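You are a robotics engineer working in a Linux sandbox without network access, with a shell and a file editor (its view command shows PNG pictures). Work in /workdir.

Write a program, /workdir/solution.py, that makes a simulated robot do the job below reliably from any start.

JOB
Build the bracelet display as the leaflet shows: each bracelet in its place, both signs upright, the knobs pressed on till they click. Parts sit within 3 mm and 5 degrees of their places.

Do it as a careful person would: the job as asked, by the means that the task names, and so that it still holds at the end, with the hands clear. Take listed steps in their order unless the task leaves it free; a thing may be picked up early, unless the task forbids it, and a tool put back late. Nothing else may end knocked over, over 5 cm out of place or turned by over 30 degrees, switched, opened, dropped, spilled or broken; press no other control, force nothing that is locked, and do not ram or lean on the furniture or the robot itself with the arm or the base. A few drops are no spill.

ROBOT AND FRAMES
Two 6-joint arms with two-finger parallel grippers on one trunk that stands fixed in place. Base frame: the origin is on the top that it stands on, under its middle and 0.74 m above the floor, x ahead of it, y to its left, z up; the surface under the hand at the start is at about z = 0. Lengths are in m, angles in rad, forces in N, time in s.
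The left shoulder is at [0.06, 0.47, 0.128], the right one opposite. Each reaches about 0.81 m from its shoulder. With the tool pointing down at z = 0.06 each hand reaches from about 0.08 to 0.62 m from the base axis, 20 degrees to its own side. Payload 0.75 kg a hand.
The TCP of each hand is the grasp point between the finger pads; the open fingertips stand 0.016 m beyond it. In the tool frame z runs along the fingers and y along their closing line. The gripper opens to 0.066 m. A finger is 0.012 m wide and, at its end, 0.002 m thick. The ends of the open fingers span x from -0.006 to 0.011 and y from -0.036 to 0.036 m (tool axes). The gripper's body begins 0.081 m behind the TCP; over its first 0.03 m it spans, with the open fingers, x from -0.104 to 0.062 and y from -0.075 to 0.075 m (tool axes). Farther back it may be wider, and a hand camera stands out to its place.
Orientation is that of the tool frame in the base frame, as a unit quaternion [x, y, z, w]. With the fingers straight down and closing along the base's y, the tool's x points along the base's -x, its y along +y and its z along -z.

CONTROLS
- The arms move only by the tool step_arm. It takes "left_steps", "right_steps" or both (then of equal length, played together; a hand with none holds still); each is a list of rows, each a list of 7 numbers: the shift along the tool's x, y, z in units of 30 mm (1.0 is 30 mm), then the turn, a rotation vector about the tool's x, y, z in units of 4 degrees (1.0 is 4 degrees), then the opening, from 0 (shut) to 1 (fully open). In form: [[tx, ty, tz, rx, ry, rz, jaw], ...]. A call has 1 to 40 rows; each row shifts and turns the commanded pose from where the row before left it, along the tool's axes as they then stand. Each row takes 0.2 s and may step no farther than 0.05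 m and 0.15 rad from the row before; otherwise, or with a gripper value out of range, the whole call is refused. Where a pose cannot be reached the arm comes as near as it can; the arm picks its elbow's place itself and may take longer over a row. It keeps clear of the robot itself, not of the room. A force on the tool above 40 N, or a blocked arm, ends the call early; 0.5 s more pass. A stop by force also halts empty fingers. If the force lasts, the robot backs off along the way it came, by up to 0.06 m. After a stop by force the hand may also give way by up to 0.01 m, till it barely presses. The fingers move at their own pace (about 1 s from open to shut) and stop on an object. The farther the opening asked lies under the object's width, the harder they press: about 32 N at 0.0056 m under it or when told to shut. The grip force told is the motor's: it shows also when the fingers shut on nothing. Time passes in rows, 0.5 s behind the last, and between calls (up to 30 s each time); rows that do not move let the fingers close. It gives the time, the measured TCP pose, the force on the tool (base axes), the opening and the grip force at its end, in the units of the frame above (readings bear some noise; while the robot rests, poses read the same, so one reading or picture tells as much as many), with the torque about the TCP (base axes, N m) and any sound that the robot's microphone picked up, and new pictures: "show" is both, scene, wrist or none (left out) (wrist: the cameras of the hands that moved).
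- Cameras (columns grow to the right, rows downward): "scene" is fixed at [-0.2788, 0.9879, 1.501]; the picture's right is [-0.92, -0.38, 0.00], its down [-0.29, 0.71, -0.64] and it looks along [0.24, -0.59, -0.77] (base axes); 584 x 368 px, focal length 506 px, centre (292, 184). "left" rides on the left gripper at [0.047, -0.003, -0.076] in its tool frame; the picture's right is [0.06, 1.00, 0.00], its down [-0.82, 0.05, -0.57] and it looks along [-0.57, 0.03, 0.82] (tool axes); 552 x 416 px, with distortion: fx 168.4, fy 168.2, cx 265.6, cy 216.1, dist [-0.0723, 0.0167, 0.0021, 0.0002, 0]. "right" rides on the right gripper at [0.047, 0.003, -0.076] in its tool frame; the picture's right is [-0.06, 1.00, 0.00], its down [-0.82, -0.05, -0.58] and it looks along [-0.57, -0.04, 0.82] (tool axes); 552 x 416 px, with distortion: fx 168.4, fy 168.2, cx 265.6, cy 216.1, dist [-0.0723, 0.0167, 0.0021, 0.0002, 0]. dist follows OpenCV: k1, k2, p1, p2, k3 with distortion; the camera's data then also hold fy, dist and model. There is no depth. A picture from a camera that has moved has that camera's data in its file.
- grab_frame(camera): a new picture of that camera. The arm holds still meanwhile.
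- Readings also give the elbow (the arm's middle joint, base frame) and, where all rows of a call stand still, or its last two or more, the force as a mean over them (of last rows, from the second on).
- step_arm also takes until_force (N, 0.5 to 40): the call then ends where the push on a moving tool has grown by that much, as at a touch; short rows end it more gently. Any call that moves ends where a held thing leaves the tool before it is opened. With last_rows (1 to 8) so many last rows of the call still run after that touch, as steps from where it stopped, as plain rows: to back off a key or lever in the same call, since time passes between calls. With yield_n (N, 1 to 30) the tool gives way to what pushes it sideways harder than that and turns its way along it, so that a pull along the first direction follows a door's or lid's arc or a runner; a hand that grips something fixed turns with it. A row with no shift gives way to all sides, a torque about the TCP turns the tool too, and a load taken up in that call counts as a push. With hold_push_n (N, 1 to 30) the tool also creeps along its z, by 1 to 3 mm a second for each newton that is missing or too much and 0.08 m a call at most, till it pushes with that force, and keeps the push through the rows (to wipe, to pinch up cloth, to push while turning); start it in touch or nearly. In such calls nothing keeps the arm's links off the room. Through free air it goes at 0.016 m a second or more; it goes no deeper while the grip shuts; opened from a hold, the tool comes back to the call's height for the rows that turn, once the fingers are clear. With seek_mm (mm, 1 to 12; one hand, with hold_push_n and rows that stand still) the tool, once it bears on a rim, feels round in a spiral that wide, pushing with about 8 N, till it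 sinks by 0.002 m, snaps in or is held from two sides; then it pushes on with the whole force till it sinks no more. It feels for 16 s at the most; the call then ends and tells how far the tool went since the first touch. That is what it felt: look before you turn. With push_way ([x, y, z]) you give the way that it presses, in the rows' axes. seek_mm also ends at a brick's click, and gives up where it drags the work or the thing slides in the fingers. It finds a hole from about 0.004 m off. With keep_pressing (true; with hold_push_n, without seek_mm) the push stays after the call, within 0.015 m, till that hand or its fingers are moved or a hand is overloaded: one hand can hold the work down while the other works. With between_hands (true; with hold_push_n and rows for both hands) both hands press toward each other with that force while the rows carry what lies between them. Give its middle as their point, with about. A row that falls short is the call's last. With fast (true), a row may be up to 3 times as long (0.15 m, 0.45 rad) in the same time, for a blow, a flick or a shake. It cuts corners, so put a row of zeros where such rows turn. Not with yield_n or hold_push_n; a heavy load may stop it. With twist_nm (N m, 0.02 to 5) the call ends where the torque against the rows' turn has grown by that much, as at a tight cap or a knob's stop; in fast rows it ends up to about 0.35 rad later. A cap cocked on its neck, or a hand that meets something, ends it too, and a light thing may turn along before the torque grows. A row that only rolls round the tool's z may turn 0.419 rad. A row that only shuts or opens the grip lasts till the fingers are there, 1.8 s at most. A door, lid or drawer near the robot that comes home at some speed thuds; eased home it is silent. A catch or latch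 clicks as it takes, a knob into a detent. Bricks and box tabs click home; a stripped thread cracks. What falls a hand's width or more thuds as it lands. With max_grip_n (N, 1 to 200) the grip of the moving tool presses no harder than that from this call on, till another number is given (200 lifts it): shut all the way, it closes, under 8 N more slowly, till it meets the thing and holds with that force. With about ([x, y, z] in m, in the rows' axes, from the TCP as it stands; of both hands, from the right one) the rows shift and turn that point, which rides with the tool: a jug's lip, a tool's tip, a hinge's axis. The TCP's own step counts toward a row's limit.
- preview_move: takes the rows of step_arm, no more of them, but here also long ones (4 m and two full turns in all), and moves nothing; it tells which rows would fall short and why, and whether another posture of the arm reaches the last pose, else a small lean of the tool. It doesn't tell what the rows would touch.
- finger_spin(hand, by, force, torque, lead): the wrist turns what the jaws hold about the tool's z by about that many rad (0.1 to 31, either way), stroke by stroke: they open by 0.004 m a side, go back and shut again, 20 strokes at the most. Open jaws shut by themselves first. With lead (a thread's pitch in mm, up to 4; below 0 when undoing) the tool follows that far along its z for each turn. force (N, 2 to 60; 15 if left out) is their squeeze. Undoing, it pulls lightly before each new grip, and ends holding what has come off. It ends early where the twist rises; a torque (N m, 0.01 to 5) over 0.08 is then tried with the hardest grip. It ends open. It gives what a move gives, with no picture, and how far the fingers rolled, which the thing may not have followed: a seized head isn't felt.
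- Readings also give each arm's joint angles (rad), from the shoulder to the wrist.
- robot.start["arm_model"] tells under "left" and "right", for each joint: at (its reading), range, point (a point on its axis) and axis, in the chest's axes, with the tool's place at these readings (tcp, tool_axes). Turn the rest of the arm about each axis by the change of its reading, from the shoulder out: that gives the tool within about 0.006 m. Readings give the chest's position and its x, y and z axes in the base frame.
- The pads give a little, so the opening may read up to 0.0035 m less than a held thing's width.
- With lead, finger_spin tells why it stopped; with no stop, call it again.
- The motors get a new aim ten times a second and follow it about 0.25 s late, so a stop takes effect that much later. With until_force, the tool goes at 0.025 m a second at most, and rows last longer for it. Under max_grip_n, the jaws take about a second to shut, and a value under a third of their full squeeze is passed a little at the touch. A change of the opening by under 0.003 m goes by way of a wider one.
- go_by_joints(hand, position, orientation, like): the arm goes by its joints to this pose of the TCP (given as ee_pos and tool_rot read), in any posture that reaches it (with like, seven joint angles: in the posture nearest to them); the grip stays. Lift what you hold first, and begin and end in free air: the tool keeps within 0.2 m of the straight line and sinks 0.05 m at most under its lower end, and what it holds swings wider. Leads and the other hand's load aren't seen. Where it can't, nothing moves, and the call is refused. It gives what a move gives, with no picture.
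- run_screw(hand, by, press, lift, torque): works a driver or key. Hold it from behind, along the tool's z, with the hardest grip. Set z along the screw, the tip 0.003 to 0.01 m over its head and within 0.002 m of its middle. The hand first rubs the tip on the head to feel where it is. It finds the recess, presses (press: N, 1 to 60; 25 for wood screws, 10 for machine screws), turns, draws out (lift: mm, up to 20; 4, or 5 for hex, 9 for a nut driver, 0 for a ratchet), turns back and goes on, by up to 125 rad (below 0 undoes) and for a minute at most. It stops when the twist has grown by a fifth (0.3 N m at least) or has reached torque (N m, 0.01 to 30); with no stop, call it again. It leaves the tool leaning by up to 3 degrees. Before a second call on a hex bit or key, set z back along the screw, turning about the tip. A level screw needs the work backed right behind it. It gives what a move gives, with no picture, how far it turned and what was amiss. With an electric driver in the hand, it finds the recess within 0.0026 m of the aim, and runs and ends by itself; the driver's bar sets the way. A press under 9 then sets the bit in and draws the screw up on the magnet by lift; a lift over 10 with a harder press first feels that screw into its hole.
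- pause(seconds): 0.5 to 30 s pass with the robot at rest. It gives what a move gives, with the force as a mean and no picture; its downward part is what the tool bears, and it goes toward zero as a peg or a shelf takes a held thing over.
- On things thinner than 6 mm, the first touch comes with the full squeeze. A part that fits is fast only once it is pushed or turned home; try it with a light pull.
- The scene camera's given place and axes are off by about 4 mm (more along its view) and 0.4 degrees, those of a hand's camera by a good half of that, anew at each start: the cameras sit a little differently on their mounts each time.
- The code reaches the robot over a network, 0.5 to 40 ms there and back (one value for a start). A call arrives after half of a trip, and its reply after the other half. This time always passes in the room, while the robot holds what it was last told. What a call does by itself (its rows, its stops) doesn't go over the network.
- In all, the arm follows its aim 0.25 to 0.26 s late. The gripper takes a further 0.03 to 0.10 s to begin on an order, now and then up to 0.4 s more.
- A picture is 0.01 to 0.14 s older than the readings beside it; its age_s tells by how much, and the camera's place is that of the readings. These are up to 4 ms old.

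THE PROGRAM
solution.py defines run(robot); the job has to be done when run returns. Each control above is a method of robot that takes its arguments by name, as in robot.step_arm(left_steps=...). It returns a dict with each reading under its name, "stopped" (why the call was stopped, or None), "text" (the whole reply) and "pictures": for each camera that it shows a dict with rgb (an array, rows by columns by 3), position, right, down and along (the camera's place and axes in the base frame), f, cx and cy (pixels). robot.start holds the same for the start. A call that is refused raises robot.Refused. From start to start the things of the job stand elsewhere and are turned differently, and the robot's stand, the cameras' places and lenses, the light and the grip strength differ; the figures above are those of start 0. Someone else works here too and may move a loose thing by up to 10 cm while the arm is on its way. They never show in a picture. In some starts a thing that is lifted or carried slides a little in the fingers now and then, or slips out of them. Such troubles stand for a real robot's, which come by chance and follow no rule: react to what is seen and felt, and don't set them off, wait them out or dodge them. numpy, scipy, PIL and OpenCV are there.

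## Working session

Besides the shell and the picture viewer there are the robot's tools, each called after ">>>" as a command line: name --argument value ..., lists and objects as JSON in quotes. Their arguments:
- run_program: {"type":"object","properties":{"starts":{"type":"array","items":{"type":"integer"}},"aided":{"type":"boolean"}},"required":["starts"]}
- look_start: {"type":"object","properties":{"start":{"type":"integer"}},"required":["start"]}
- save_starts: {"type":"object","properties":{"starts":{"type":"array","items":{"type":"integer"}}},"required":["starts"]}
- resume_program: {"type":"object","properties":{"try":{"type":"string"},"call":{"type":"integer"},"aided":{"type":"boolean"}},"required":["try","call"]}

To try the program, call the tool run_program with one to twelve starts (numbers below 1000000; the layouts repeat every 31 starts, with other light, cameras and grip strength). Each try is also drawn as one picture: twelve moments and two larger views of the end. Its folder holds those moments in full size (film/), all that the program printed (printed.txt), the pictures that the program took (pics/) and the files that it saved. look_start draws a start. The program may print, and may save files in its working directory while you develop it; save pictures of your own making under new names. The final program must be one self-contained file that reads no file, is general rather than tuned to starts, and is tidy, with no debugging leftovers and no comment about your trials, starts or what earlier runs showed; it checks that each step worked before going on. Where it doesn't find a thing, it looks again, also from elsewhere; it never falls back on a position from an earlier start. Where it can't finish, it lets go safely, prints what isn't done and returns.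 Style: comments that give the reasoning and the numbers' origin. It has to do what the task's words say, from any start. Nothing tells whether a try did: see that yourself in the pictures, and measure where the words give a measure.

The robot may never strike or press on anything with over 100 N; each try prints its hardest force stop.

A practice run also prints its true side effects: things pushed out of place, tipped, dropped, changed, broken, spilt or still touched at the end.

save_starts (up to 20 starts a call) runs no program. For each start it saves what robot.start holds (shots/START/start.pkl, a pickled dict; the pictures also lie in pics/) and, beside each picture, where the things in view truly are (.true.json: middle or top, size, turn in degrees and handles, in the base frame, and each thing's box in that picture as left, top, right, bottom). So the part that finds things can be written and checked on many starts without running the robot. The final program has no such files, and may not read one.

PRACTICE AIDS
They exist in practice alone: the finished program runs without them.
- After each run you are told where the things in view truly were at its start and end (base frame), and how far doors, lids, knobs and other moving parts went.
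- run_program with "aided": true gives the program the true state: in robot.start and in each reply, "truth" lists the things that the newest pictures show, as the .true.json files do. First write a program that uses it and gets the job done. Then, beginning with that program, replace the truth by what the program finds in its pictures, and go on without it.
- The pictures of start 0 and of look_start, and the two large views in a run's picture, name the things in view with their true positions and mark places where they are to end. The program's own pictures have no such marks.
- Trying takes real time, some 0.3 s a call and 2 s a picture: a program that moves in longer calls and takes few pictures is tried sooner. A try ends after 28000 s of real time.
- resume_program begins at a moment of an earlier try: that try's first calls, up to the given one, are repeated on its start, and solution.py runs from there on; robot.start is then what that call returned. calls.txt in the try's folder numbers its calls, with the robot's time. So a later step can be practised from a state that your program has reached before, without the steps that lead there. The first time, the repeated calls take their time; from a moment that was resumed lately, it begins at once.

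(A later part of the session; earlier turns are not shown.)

```bash
cd /workdir; ls; wc -l src/*.py; cat src/70_job.py
```

```text
build.py
dev
mk.sh
mont.py
pics
runs
shots
show.sh
solution.py
src
src_v1
src_v2
src_v3
src_v4
start0
tmp
  131 src/10_core.py
  270 src/20_pictures.py
  101 src/22_ringfit.py
  313 src/25_parts.py
  204 src/30_arm.py
   92 src/40_calibration.py
  169 src/50_world.py
  159 src/60_eyes.py
  281 src/70_job.py
 1720 total


# ------------------------------------------------------------------ the job

class Job(Eyes):
    """Mounts one part after the other."""

    ATTEMPTS = 9

    def see_base(self, views):
        """Measure the base anew, with the rolls and the bar on it: it may have been shifted, and the calibration is a millimetre or
        two out in some postures. The last picture sets its pose; the cameras of the others are put right by it."""
        others = self.world.known(self.base)
        riders = [part for part in self.parts if part.mounted and isinstance(part, (Roll, Bar))]
        level = flat(*self.base.pose[:2, 3], heading(self.base.pose))
        fits = [(view, Fit(self.base, level, [view], [5 * MM, 5 * MM, 2 * MM, 0.005, 0.005, 0.02], 18, None, others, riders)) for view in views]
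        fits = [(view, fit.pose) for view, fit in fits if fit.support > 0.6 and fit.shown > 40]
        if fits:
            self.locate(self.base, fits[-1][1])
        for view, pose in fits:
            view.pose, view.covers = self.base.pose @ inverse(pose) @ view.pose, {}
        return bool(fits)

    def seated(self, part):
        return np.linalg.norm((self.base.pose @ part.place - part.pose)[:3, 3]) < 15 * MM

    def see_part(self, part, views, reach, spreads, enough=0.5):
        """Measure a part that isn't held. Tells how far it is from where it was thought to be (m, rad)."""
        pose, support = part.measure(views, part.pose, self.world.known(part), reach, spreads)
        if support < enough:
            part.lose()
            raise Interrupted("it isn't where it was")
        change, part.pose = difference(pose, part.pose), pose
        return np.linalg.norm(change[:3]), np.linalg.norm(change[3:])

    def see_held(self, move, lifted=True):
        """Check that the part is still in the fingers, and measure how it sits there."""
        arm, part = move.arm, move.arm.part
        if not self.holds(move):
            raise Interrupted("it isn't in the fingers")
        view = arm.look()
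        arm.held = part.measure_held(view, arm.held, self.world.known(part), lifted)
        part.pose = view.tool @ arm.held
        return view

    @staticmethod
    def holds(move):
        """The pads give by up to 3.5 mm; shut on nothing, the opening reads under 0.5 mm."""
        return move.arm.part is not None and abs(move.arm.opening - move.grip.width) < 5 * MM and move.arm.opening > 0.7 * MM

    def examine(self, part, move):
        """Measure the part from two sides. False if it lies otherwise than the move was planned for."""
        arm, grip, point, seated = move.arm, move.grip, part.pose[:3, 3], self.seated(part)
        hover = shift(z=part.rise(grip)) @ part.pose @ move.approach
        if isinstance(part, Sign):      # its height and tilt show only in its face
            facing = wrap(heading(part.pose) - self.bearing(arm, point) + np.array([0.5, -0.5]) * np.pi) / DEG
            poses = [self.vantage(arm, point + 0.02 * UP, sorted(facing, key=abs), 40, [0, 45, -45, 90, -90]), hover]
        elif not isinstance(part, Bracelet):
            sides = hover @ shift(0, np.array([-60, 60, -35, 35]) * MM, -30 * MM)
            costs = self.world.cost(arm, sides, grip.opening) + [0, 0, 1, 1]
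            poses = [sides[costs.argmin()] if costs.min() < np.inf else None, hover]
        elif seated:      # the roll hides its far half
            poses = [self.vantage(arm, point, side * np.array([70, 45, 20]), 20, side * np.array([70, 115, 25]), 0.14) for side in (1, -1)]
        else:             # its knot shows best from straight above
            poses = [self.vantage(arm, point, 0, 0, [0, 45, -45, 90, -90]), hover]
        views = [view for pose in poses for view in self.look_from(arm, pose)] or self.look_from(arm, hover)
        if not views:
            raise Interrupted("no clear view of it")
        if seated:
            self.see_base(views)
        shifted, turned = self.see_part(part, views, 6 * MM if seated else 12 * MM, [SNUG, LOOSE] if seated else part.spreads)
        part.mounted = seated and part.in_place(self.base.pose)
        return shifted < 15 * MM and turned < 12 * DEG

    def take(self, part, move):
        """Go down round the part, and shut the fingers on it."""
        arm, grip, pose = move.arm, move.grip, part.pose
        rise = part.rise(grip)
        self.travel(arm, shift(z=rise) @ pose @ move.approach)
        arm.settle(shift(z=rise - 18 * MM) @ pose @ move.approach)
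        # A last look tells whether things have stayed put; the grasp goes by the better measure from two sides.
        if pose[2, 3] > 15 * MM:
            pose = inverse(self.base.pose) @ pose
            self.see_base([arm.look()])
            pose = self.base.pose @ pose
        elif self.see_part(part, [arm.look()], 8 * MM, [SNUG], 0.3)[0] > 4 * MM:
            raise Interrupted("it has been moved")
        part.pose = part.taken_from = pose
        for stop in (move.approach, move.grasp) if grip.back else (move.grasp,):
            arm.follow(arm.line(pose @ stop, 6 * MM))
            if (arm.tool() - pose @ stop)[2, 3] > 5 * MM or np.linalg.norm(arm.settle(pose @ stop)) > 5 * MM:
                raise Interrupted("the fingers are held up")
        held = inverse(arm.tool()) @ pose
        held[1, 3] -= apply(held @ move.grasp, TIP)[1]      # the fingers centre it
        arm.grip(0)
        arm.part, arm.held = part, held
        self.see_held(move, lifted=False)

    def lower(self, arm, goal, height, step=5 * MM):
        """Take the held part to this height over the goal."""
        arm.follow(arm.line(shift(z=height) @ goal @ inverse(arm.held), step))

    def steady(self, arm, goal, height):
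        arm.settle(shift(z=height) @ goal @ inverse(arm.held), arm.held[:3, 3])

    @staticmethod
    def height(arm, goal):
        return (arm.tool() @ arm.held - goal)[2, 3]

    def feel_down(self, arm, goal):
        """Lower the part 5 mm at a time, so that it never presses hard, however it has slid in the fingers.
        Where it stays behind, feel for the way in, in widening circles."""
        while (height := self.height(arm, goal)) > arm.part.home:
            for radius in np.array([0, 1.2, 2, 3, 4]) * MM:
                angles = np.arange(1, 11 if radius else 2) * np.pi / 5
                circle = goal @ shift(radius * np.cos(angles), radius * np.sin(angles) * (height > arm.part.rails), height - 5 * MM)
                arm.follow(arm.solve(circle @ inverse(arm.held))[0])
                if self.height(arm, goal) < max(height - 2 * MM, arm.part.home):
                    break
            else:
                return False
        return True

    def insert(self, move):
        """Lower the held part into its place; False if it doesn't go home."""
        arm, part, goal = move.arm, move.arm.part, self.base.pose @ move.goal
        self.steady(arm, goal, part.depth + 4 * MM)
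        if isinstance(part, Bracelet):
            self.lower(arm, goal, 12 * MM, 6 * MM)
            return self.height(arm, goal) < 20 * MM and self.centre(move)
        if isinstance(part, Knob):
            self.feel_down(arm, goal)
            return self.click(arm, goal)
        if not self.feel_down(arm, goal):
            return False
        self.lower(arm, goal, 0)
        return True

    def centre(self, move):
        """Bring a bracelet round its roll to just over its place; if it touched, it would drag the one below along."""
        self.see_held(move)
        self.steady(move.arm, self.base.pose @ move.goal, 4 * MM)
        return True

    @staticmethod
    def click(arm, goal):
        """Press the knob harder and harder until it is heard to snap on; that takes about 10 N."""
        for force in (0, 4, 8, 12, 16, 20):
            arm.press(goal @ inverse(arm.held), force)
            if any("snap" in sound or "click" in sound for sound in arm.heard):
                arm.part.mounted = True
                arm.press(arm.tool(), 0)
                return True
        return False

    def release(self, move, goal):
        """Let go of the part, which is now at the goal, and rise clear of it."""
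        arm, part = move.arm, move.arm.part
        tool = arm.tool()
        arm.part, part.pose = None, goal
        arm.grip(move.grip.opening)
        back = tool @ inverse(move.grasp) @ move.approach
        if move.grip.back:
            arm.follow(arm.line(shift(z=5 * MM) @ back, 6 * MM))
        arm.follow(arm.line(shift(z=part.rise(move.grip)) @ back, 10 * MM))

    def set_down(self, move, goal):
        """Put the held part down on the table, or back where it was."""
        arm = move.arm
        clear = 20 * MM + (goal[2, 3] > 5 * MM) * arm.part.depth
        self.travel(arm, shift(z=clear) @ goal @ inverse(arm.held))
        self.see_held(move)
        self.steady(arm, goal, clear - 10 * MM)
        self.lower(arm, goal, 0)
        self.release(move, goal)

    def deliver(self, move):
        """Carry the held part to its place and fit it, with the base and the part in one picture."""
        arm, part = move.arm, move.arm.part
        searched = False
        for _ in range(4):
            self.travel(arm, shift(z=part.depth + 20 * MM) @ self.base.pose @ move.goal @ inverse(arm.held))
            if self.see_base([self.see_held(move)]) or searched:
                arm.heard.clear()
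                if self.insert(move):
                    return self.release(move, self.base.pose @ move.goal)
                self.lower(arm, self.base.pose @ move.goal, part.depth + 20 * MM)
                if isinstance(part, Knob):      # it may have tilted in the fingers, which its round outline wouldn't show
                    break
            else:
                self.base.last_seen = self.base.pose[:3, 3]
                searched = self.look_around(self.base, arm, 0.22)
        raise Interrupted("it doesn't go into its place")

    def carry(self, part, move):
        arm = move.arm
        off = difference(part.pose, self.base.pose @ part.place)
        if move.final and isinstance(part, Bracelet) and self.seated(part) and np.linalg.norm(off[3:]) < 20 * DEG:      # only to be set right
            self.lower(arm, part.pose, 8 * MM)
            self.centre(move)
            return self.release(move, self.base.pose @ move.goal)
        self.lower(arm, part.pose, part.rise(move.grip), 8 * MM)
        self.see_held(move)
        if move.fitted:
            self.deliver(move)
        else:
            self.set_down(move, move.goal)

    def recover(self, move):
        """After trouble: put back what is still held, and get the hand clear."""
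        arm, part = move.arm, move.arm.part
        for _ in range(3):
            try:
                if self.holds(move):
                    arm.rise(30 * MM)
                    self.set_down(move, part.taken_from)
                elif arm.part is not None:
                    arm.part, part.pose = None, arm.tool() @ arm.held
                    place = self.base.pose @ part.place
                    if np.linalg.norm((part.pose - place)[:2, 3]) < 15 * MM:      # it may have dropped into its place
                        part.pose = place
                    else:
                        part.lose()
                arm.grip(max(move.grip.opening, arm.opening))
                return arm.rise(max(0.14 - apply(arm.tool(), TIP)[2], 30 * MM))
            except Interrupted as trouble:
                print(f"  and then: {trouble}")

    def mount(self, part):
        """Go on until the part is seen in its place; after any trouble, begin again from how things lie then."""
        for _ in range(self.ATTEMPTS):
            if part.pose is None and not self.look_for(self.holder if isinstance(part, Sign) else part):
                if part.taken_from is None:
                    raise Interrupted(f"the {part.name} is not to be found")
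                part.pose = self.base.pose @ part.place      # it isn't on the table, so it may have dropped into its place
            move = plan(self.world, part, self.base.pose)
            if move.cost == np.inf:
                print(f"{part.name}: no grasp is in reach and clear")
                part.lose()
                continue
            try:
                self.clear_way(move.arm)
                move.arm.grip(move.grip.opening)
                if self.examine(part, move) and not part.mounted:
                    self.take(part, move)
                    self.carry(part, move)
                    if move.final and not part.mounted:
                        part.times_fitted += 1
                        self.examine(part, move)
            except Interrupted as trouble:
                print(f"{part.name}: {trouble}")
                if part.pose is not None:
                    part.failed.append(((move.arm, move.grip), move.index))
                self.recover(move)
            if part.mounted:
                return
        raise Interrupted(f"the {part.name} won't go into its place")

    def share_out(self):
        """Of two parts that are alike, the one farther left goes to the place farther left."""
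        for a, b in itertools.combinations(self.parts, 2):
            if a.name == b.name and a.pose is not None and b.pose is not None:
                if (a.pose[1, 3] > b.pose[1, 3]) != ((self.base.pose @ a.place)[1, 3] > (self.base.pose @ b.place)[1, 3]):
                    a.pose, b.pose = b.pose, a.pose


def run(robot):
    job = Job(robot)
    try:
        job.begin()
        job.share_out()
        for part in job.parts:
            job.mount(part)
    except Interrupted as trouble:
        print(f"Giving up: {trouble}.")
    try:
        job.clear_way()
    except Interrupted as trouble:
        print(f"The hands could not be parked: {trouble}.")
    missing = [part.name for part in job.parts if not part.mounted]
    print("Not done: " + ", ".join(missing) if missing else "The display is built.")
```

```bash
cd /workdir; cat src/50_world.py src/60_eyes.py
```

```text
# ------------------------------------------------------------------ keeping clear

class World:
    """The things that have been found, the clutter that is left over, and ways for the arms between them."""

    MARGIN = 25 * MM      # a hand under way strays from its path by up to half of this
    TRUNK = [Solid(0, 50, radius=55), Solid(0, 100, radius=35), Solid(0, 900, radius=25, x=-5)]
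    FOOT = [Solid(0, 30, radius=105), Solid(0, 160, radius=50)]      # of an arm

    def __init__(self, arms):
        self.arms, self.things, self.clutter = arms, [], None

    def known(self, *but):
        return [thing for thing in self.things if thing.pose is not None and thing not in but]

    def carve(self, views):
        """Clutter is the space up to 6 cm high which no picture shows to be bare table or a known thing."""
        table = grid(*WORK_AREA, 0.01).reshape(-1, 3)
        points = np.vstack([table + z * UP for z in np.arange(0.005, 0.06, 0.01)])
        free, seen = np.zeros((2, len(points)), bool)
        for view in views:
            pixels = view.project(points)
            shown = view.shows(pixels)
            strange = cv2.erode(np.uint8(TABLE.map(view) < 0.3) & (view.covered(self.known()) == 0), np.ones((3, 3), np.uint8))
            free |= shown & (view.read(strange, pixels) == 0)
            seen |= shown
        standing = np.logical_and.accumulate((seen & ~free).reshape(-1, len(table))).ravel()
        self.clutter = cKDTree(np.vstack([points[standing], [0, 0, -1]]))

    def gaps(self, arm, joints, opening, load=None, but=(), at_work=False):
        """For each posture, the distance that the arm keeps from each obstacle; the last is the table.

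        At work the fingers move slowly and are meant to come close, so their distances count up to fourfold.
        """
        hand, forearm, upper = arm.balls(joints, opening, load)
        both = np.concatenate([hand, forearm], -2)
        low, high = both[..., :2].reshape(-1, 2).min(0), both[..., :2].reshape(-1, 2).max(0)

        weights = np.ones(both.shape[-2])
        if at_work:
            weights[:2 * len(FINGER_BALLS)] = np.tile(np.interp(FINGER_BALLS[:, 2] / MM, [-60, -20, 12], [1.5, 2, 4]), 2)

        def to_solids(solids, pose, balls=both):
            return np.min([((solid.distance(pose, balls[..., :3]) - balls[..., 3]) * weights[:balls.shape[-2]]).min(-1) for solid in solids], 0)

        def to_balls(others, balls):
            return (np.linalg.norm(balls[..., None, :3] - others[..., None, :, :3], axis=-1) - balls[..., None, 3] - others[..., None, :, 3]).min((-1, -2))

        def doubtful(gap):
            """What is only surmised is avoided, but bars the way only from 4 cm deep on."""
            return 5 * MM + np.where(gap > 0, gap, gap / 8)

        # The robot keeps these balls off a point of the arm's foot: there preview_move begins to refuse.
        guard = moved(arm.tool(joints), np.array([(0, side * (opening / MM / 2 + 4), -38, 151) for side in (-1, 1)] + [(-11, 0, -108, 182)]) * MM)
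        gaps = [to_solids(self.TRUNK, np.eye(4)), to_solids(self.FOOT, shift(*arm.shoulder[:2]), hand), to_balls(upper[..., 1:, :], hand),
                to_balls(np.array([[*arm.shoulder[:2], 35 * MM, 0]]), guard)]
        if not at_work:      # before an arm sets to work, the other one makes way
            other, = (a for a in self.arms if a is not arm)
            gaps.append(to_balls(np.vstack(other.balls(other.joints, other.opening))[::3], both[..., ::2, :]) - 0.04)
        for thing in self.known(*but):
            if isinstance(thing, Leaflet):      # other cards may stand in a row with it
                wall = -apply(inverse(thing.pose @ turn(1, Leaflet.LEAN)), both[..., :3])[..., 0] - both[..., 3]
                gaps += [to_solids(thing.solids, thing.pose), doubtful(np.maximum(wall.clip(-0.01), both[..., 2] - 0.3).min(-1))]
            elif np.linalg.norm(thing.pose[:2, 3] - thing.pose[:2, 3].clip(low, high)) < 0.2:
                gaps.append(to_solids(thing.solids, thing.pose))
        if self.clutter is not None:
            distances = self.clutter.query(hand[..., :3], distance_upper_bound=0.08)[0].clip(0, 1) - hand[..., 3] - 5 * MM
            gaps.append(doubtful(np.maximum(distances, distances * weights[:hand.shape[-2]]).min(-1)))
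        return np.stack(gaps + [(hand[..., 2] - hand[..., 3]).min(-1)], -1)

    def cost(self, arm, poses, opening, but=()):
        """How ill each tool pose suits the arm: 0 with room all round, infinite out of reach or in a collision."""
        joints, room = arm.solve(poses)
        cost = np.full(room.shape, np.inf)
        if (room > 0).any():
            gaps = self.gaps(arm, joints[room > 0], opening, None, but, True)
            crowding = sum(weight * (np.maximum(1 - gaps[:, :-1] / near, 0) ** 2).sum(-1) for weight, near in ((4, self.MARGIN), (10, 8 * MM)))
            cost[room > 0] = np.where(gaps.min(-1) > 0, crowding + np.maximum(1 - room[room > 0] / 0.3, 0) ** 2, np.inf)
        return cost

    def route(self, arm, goal):
        """Joint angles to pass through: straight if that is clear, else with both ends raised, and drawn in if need be."""
        load = None if arm.part is None else moved(arm.held, np.vstack([solid.balls() for solid in arm.part.solids]))
        best, best_lack = None, np.inf
        ways = [(0, 0)] + [(height, inwards) for inwards in (0, 0.06, 0.12) for height in (0.04, 0.08, 0.13, 0.19)]
        for height, inwards in ways:
            corners = [arm.joints] + [arm.raised(end, height, inwards) for end in (arm.joints, goal) if height] + [goal]
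            path = np.vstack([np.linspace(a, b, int(np.abs(b - a) @ [25, 25, 20, 10, 10, 6]) + 2) for a, b in zip(corners, corners[1:])])
            gaps = self.gaps(arm, path, arm.opening, load, [arm.part])
            # Near its ends the way may be as narrow as they are.
            tips = arm.tool(path)[:, :3, 3]
            wanted = np.minimum(*(gaps[end] + 0.3 * np.linalg.norm(tips - tips[end], axis=1)[:, None] for end in (0, -1)))
            lack = (np.minimum(wanted, self.MARGIN) - gaps).max()
            if lack < best_lack - 1 * MM:
                best, best_lack = corners[1:], lack
            if lack < 3 * MM:
                break
        if best_lack > 18 * MM:
            raise Interrupted("no clear way")
        return best

    def free_spots(self, thing, count=10):
        """Places on the table with room for the thing, above all those between the arms."""
        spots = grid((0.1, -0.36), (0.5, 0.22), 0.02).reshape(-1, 3) + 8 * MM * UP
        fixed = [(solid, shift(*arm.shoulder[:2])) for arm in self.arms for solid in self.FOOT] + [(self.TRUNK[0], np.eye(4))]
        solids = fixed + [(solid, other.pose) for other in self.known(thing) for solid in other.solids]
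        room = np.min([solid.distance(pose, spots) for solid, pose in solids] + [self.clutter.query(spots)[0]], 0)
        room -= np.linalg.norm(np.vstack(thing.hull())[:, :2], axis=1).max()
        merit = np.where(room > 10 * MM, np.minimum(room, 0.05) - 0.15 * np.abs(spots[:, 1]), -np.inf)
        for _ in range(count):
            if merit.max() > -np.inf:
                spot = spots[merit.argmax()]
                merit[np.linalg.norm(spots - spot, axis=1) < 0.07] = -np.inf
                yield spot[:2]


# ------------------------------------------------------------------ choosing arm and grasp

class Move:
    """One carry: the arm takes the part with this grip, at this yaw and lean, to the goal. That is a pose on the table or,
    if the part is to be fitted into something, one in the base's axes."""

    def __init__(self, cost, hand, index, goal, fitted, final):
        self.cost, (self.arm, self.grip), self.index, self.goal, self.fitted, self.final = cost, hand, index, goal, fitted, final
        self.grasp, self.approach = self.grip.grasps[index], self.grip.approaches[index]


def plan(world, part, base):
    """The next move towards the part's place. Its first grip is the best; the others are for awkward cases."""
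    move = cheapest_move(world, part, base, part.grips[:1])
    if move.cost > 6 and len(part.grips) > 1:
        move = cheapest_move(world, part, base, part.grips)
    return move


def cheapest_move(world, part, base, grips):
    """If no arm can well take the part to its place in one carry, it is first set down where the rest is easy."""
    hands = list(itertools.product(world.arms, grips))

    def costs(pose, rise=None):
        found = {}
        for arm, grip in hands:
            up = rise or part.rise(grip)
            stops = [(1, 0, grip.grasps), (0.3, up / 2, grip.approaches), (0.15, up, grip.approaches), (0.15, up, grip.grasps)]
            found[arm, grip] = sum(weight * world.cost(arm, shift(z=z) @ pose @ poses, grip.opening, [part]) for weight, z, poses in stops)
        return found

    def carry(hand, take, put, turn_steps):
        """The cheapest grasp where the part is turned by so many steps of YAWS: its cost and its index."""
        total = take + np.roll(put, -turn_steps, 0) + hand[1].dislike
        return total.min(), np.unravel_index(total.argmin(), total.shape)

    takes, puts = costs(part.pose), costs(base @ part.place, part.depth + 20 * MM)
    for hand, index in part.failed:
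        if hand in takes:
            takes[hand][index] += 1.5
    moves = [Move(cost, hand, index, part.place @ turn(2, YAWS[k]), True, True)
             for hand in hands for k in part.turns for cost, index in [carry(hand, takes[hand], puts[hand], k)]]
    if min(move.cost for move in moves) > min(map(np.min, takes.values())) + min(map(np.min, puts.values())) + 3:
        fitted = part.slots is not None
        for stop in part.slots if fitted else [flat(*spot) for spot in world.free_spots(part)]:
            there = costs(base @ stop if fitted else stop)
            for k in part.turns if fitted else range(len(YAWS)):
                rest = min(carry(hand, np.roll(there[hand], -k, 0), puts[hand], j)[0] for hand in hands for j in part.turns)
                moves += [Move(cost + rest + 2.5, hand, index, stop @ turn(2, YAWS[k]), fitted, False)
                          for hand in hands for cost, index in [carry(hand, takes[hand], there[hand], k)]]
    return min(moves, key=lambda move: move.cost)


# ------------------------------------------------------------------ finding the things

class Eyes:
    """Looks with the hand cameras, and keeps the world up to date."""

    SURVEY = [(0.34, 0), (0.16, -12), (0.47, 12)]    # x and lean of the hand: together they show the arm's half of the table
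    ASIDE = [0, 0.07, -0.07]                         # each further survey is made from elsewhere

    def __init__(self, robot):
        self.robot = robot
        self.arms = [Arm(robot, "right"), Arm(robot, "left")]
        self.world, self.calibration = World(self.arms), Calibration(self.arms)
        self.base, self.leaflet, self.holder, self.parts = Base("base"), Leaflet("leaflet"), Holder("sign holder"), parts_in_order()
        self.world.things = [self.base, self.leaflet, self.holder] + self.parts

    def travel(self, arm, pose):
        """Through free air to the pose."""
        joints, room = arm.solve(pose)
        if room < -0.05:
            raise Interrupted("a pose is out of reach")
        arm.parked = False
        arm.anchor()
        arm.follow(self.world.route(arm, joints), still=1)

    def clear_way(self, arm=None):
        """Every other arm goes aside, and is high enough there to be clear of all that stands on the table."""
        for other in self.arms:
            if other is not arm and not other.parked:
                self.travel(other, hand_pose([0.26, 0.45 * np.sign(other.shoulder[1]), 0.26]))
                other.parked = True

    def look_from(self, arm, pose):
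        """A list with the picture from this pose; an empty one if the arm can't get there."""
        if pose is None:
            return []
        try:
            self.clear_way(arm)
            self.travel(arm, pose)
        except Interrupted:
            return []
        return [arm.look()]

    @staticmethod
    def bearing(arm, point):
        return np.arctan2(*(point - arm.shoulder)[1::-1])

    def vantage(self, arm, point, bearings, lean, spins, lowest=0.115):
        """The best pose near this one from which the camera looks at the point; angles in degrees, and the bearing counts from
        the shoulder's. The fingertips stay above the lowest height: that of the tallest loose part, wherever that may be."""
        off, bearing, spin, farther = (a.ravel() for a in np.meshgrid([0, 10, -10, 20, -20], bearings, spins, np.arange(0, 0.1, 0.03)))
        distance = 0.1 + farther + max(lowest - point[2], 0.04)
        poses = (flat(*point[:2], bearing * DEG + self.bearing(arm, point), point[2]) @ turn(1, np.pi - (lean + off) * DEG)
                 @ turn(2, spin * DEG) @ shift(-40 * MM, 0, 76 * MM - distance))      # the camera sits 76 mm behind the TCP, and 47 mm aside
        costs = (self.world.cost(arm, poses, arm.opening, [arm.part])
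                 + np.abs(off) / 20 + np.abs(bearing - bearing[0]) / 100 + np.abs(spin - spin[0]) / 200 + 10 * farther)
        costs[apply(poses, TIP)[:, 2] < lowest] = np.inf
        return poses[costs.argmin()] if costs.min() < 4 else None

    def survey(self, arm, aside):
        """Pictures of the arm's half of the table, from 0.24 m up."""
        y = (-0.29 if arm.side == "right" else 0.16) + aside
        for x, lean in self.SURVEY:
            yield from self.look_from(arm, hand_pose([x, y, 0.24], 0, lean * DEG))

    def find(self, thing, views, low=WORK_AREA[0], high=WORK_AREA[1]):
        """Search the pictures for a thing on the table."""
        others = [other for other in self.world.known(thing) if not (thing is self.base and other.mounted or
                                                                     thing is self.holder and isinstance(other, Sign))]
        places = search(views, thing.paint, thing.stencils, thing.yaws, low, high, others) if views else []
        found = []
        for score, place in places:
            near = [view for view in views if view.shows(view.project(apply(place, lathe([(15, 10)], 6)))).any()]
            near = sorted(near, key=lambda view: np.linalg.norm(view.pose[:3, 3] - place[:3, 3]))[:3]
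            taken = any(solid.distance(other.pose, place[:3, 3] + 5 * MM * UP) < 0 for other in others for solid in other.solids)
            if near and not taken and score > max(0.3, 0.7 * places[0][0]):
                found += [(support + 0.3 * score, pose) for guess in thing.guesses(place)
                          for pose, support in [thing.measure(near, guess, others, 12 * MM)] if support > thing.enough]
        if found:
            self.locate(thing, max(found, key=lambda item: item[0])[1])
        return bool(found)

    def locate(self, thing, pose):
        """Note the thing's pose, and that of the parts which stand on it."""
        thing.pose = pose
        for part in self.parts:
            if thing is self.base and part.mounted:
                part.pose = pose @ part.place
            elif thing is self.holder and isinstance(part, Sign) and not part.mounted:
                part.pose = pose @ Holder.SLOTS[part.name]

    def look_around(self, thing, arm, lowest=0.115):
        """Look for the thing round the spot where it was last seen; it is moved by 10 cm at most, or has fallen there."""
        spot, views = thing.last_seen, []
        for bearing, lean in ((0, 10), (60, 25), (-60, 25)):
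            new = self.look_from(arm, self.vantage(arm, spot, bearing, lean, [0, 45, -45], lowest))
            views += new
            if new and len(views) > 1 and self.find(thing, views, spot[:2] - 0.15, spot[:2] + 0.15):
                return True
        return False

    def look_for(self, thing):
        """Look for a thing that isn't where it was: round that spot with either arm, then all over the table."""
        if thing.last_seen is not None:
            for arm in sorted(self.arms, key=lambda arm: np.linalg.norm(arm.shoulder - thing.last_seen)):
                if self.look_around(thing, arm):
                    return True
        return any(self.find(thing, [view for arm in self.arms for view in self.survey(arm, aside)]) for aside in self.ASIDE[::-1])

    def calibrate(self, arm, view):
        """Use this picture of the base to calibrate the arm."""
        def best(guesses):
            return max((Fit(self.base, guess, [view], [0.03] * 3 + [0.1] * 3, 16) for guess in guesses), key=lambda fit: fit.support)

        fit = None if self.base.pose is None else best([self.base.pose])
        if fit is None or fit.support < 0.7:
            fit = best([guess for _, place in search([view], WALNUT, Base.stencils, Base.yaws, *WORK_AREA, count=2)
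                        for guess in self.base.guesses(place)])
        if fit.support < 0.7 or fit.shown < 80:
            return False
        # An arm that isn't calibrated yet sees the base up to 4 cm off; beyond that it has been moved.
        if self.base.pose is None or np.linalg.norm((fit.pose - self.base.pose)[:2, 3]) > (0.02 if self.calibration.pictures(arm) else 0.045):
            self.calibration.places.append(np.r_[fit.pose[:2, 3], heading(fit.pose)])
        self.calibration.see_base(view, fit)
        self.base.pose = self.calibration.base()
        return True

    def begin(self):
        """Calibrate both arms, and find the things."""
        views = []
        for arm in self.arms:
            self.calibration.see_fingers(View(self.robot.start["pictures"][arm.side], arm))
        for arm in self.arms:
            for aside in self.ASIDE:
                for view in self.survey(arm, aside):
                    views.append(view)
                    if not self.calibration.pictures(arm):
                        self.calibrate(arm, view)
                if self.base.pose is not None:
                    break
            else:
                raise Interrupted("the base is not to be found")
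            if self.leaflet.pose is None:
                self.find(self.leaflet, [view.update() for view in views])
            # Postures that differ in every joint, mirrored for the left arm; the last four are spares.
            for bearing, lean, spin in ((0, 10, 70), (-30, 45, -140), (30, 45, -70), (70, 45, -70), (0, -10, 0), (30, 45, 140), (-70, 45, 70),
                                        (-30, 25, 0), (0, 45, 0), (45, 20, 0), (0, 25, -70)):
                if self.calibration.pictures(arm) < 8:
                    pose = self.vantage(arm, self.base.pose[:3, 3] + 0.02 * UP, arm.sign[0] * bearing, lean, [arm.sign[0] * spin], 0.14)
                    for view in self.look_from(arm, pose):
                        self.calibrate(arm, view)
            if self.calibration.pictures(arm) < 3:
                raise Interrupted(f"the {arm.side} hand's camera doesn't get to see the base")
        views = [view.update() for view in views]
        for thing in sorted(self.world.things[1:], key=lambda thing: isinstance(thing, (Bracelet, Knob))):      # the large ones first
            if not isinstance(thing, Sign):
                self.find(thing, views)
        self.world.carve(views)
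```

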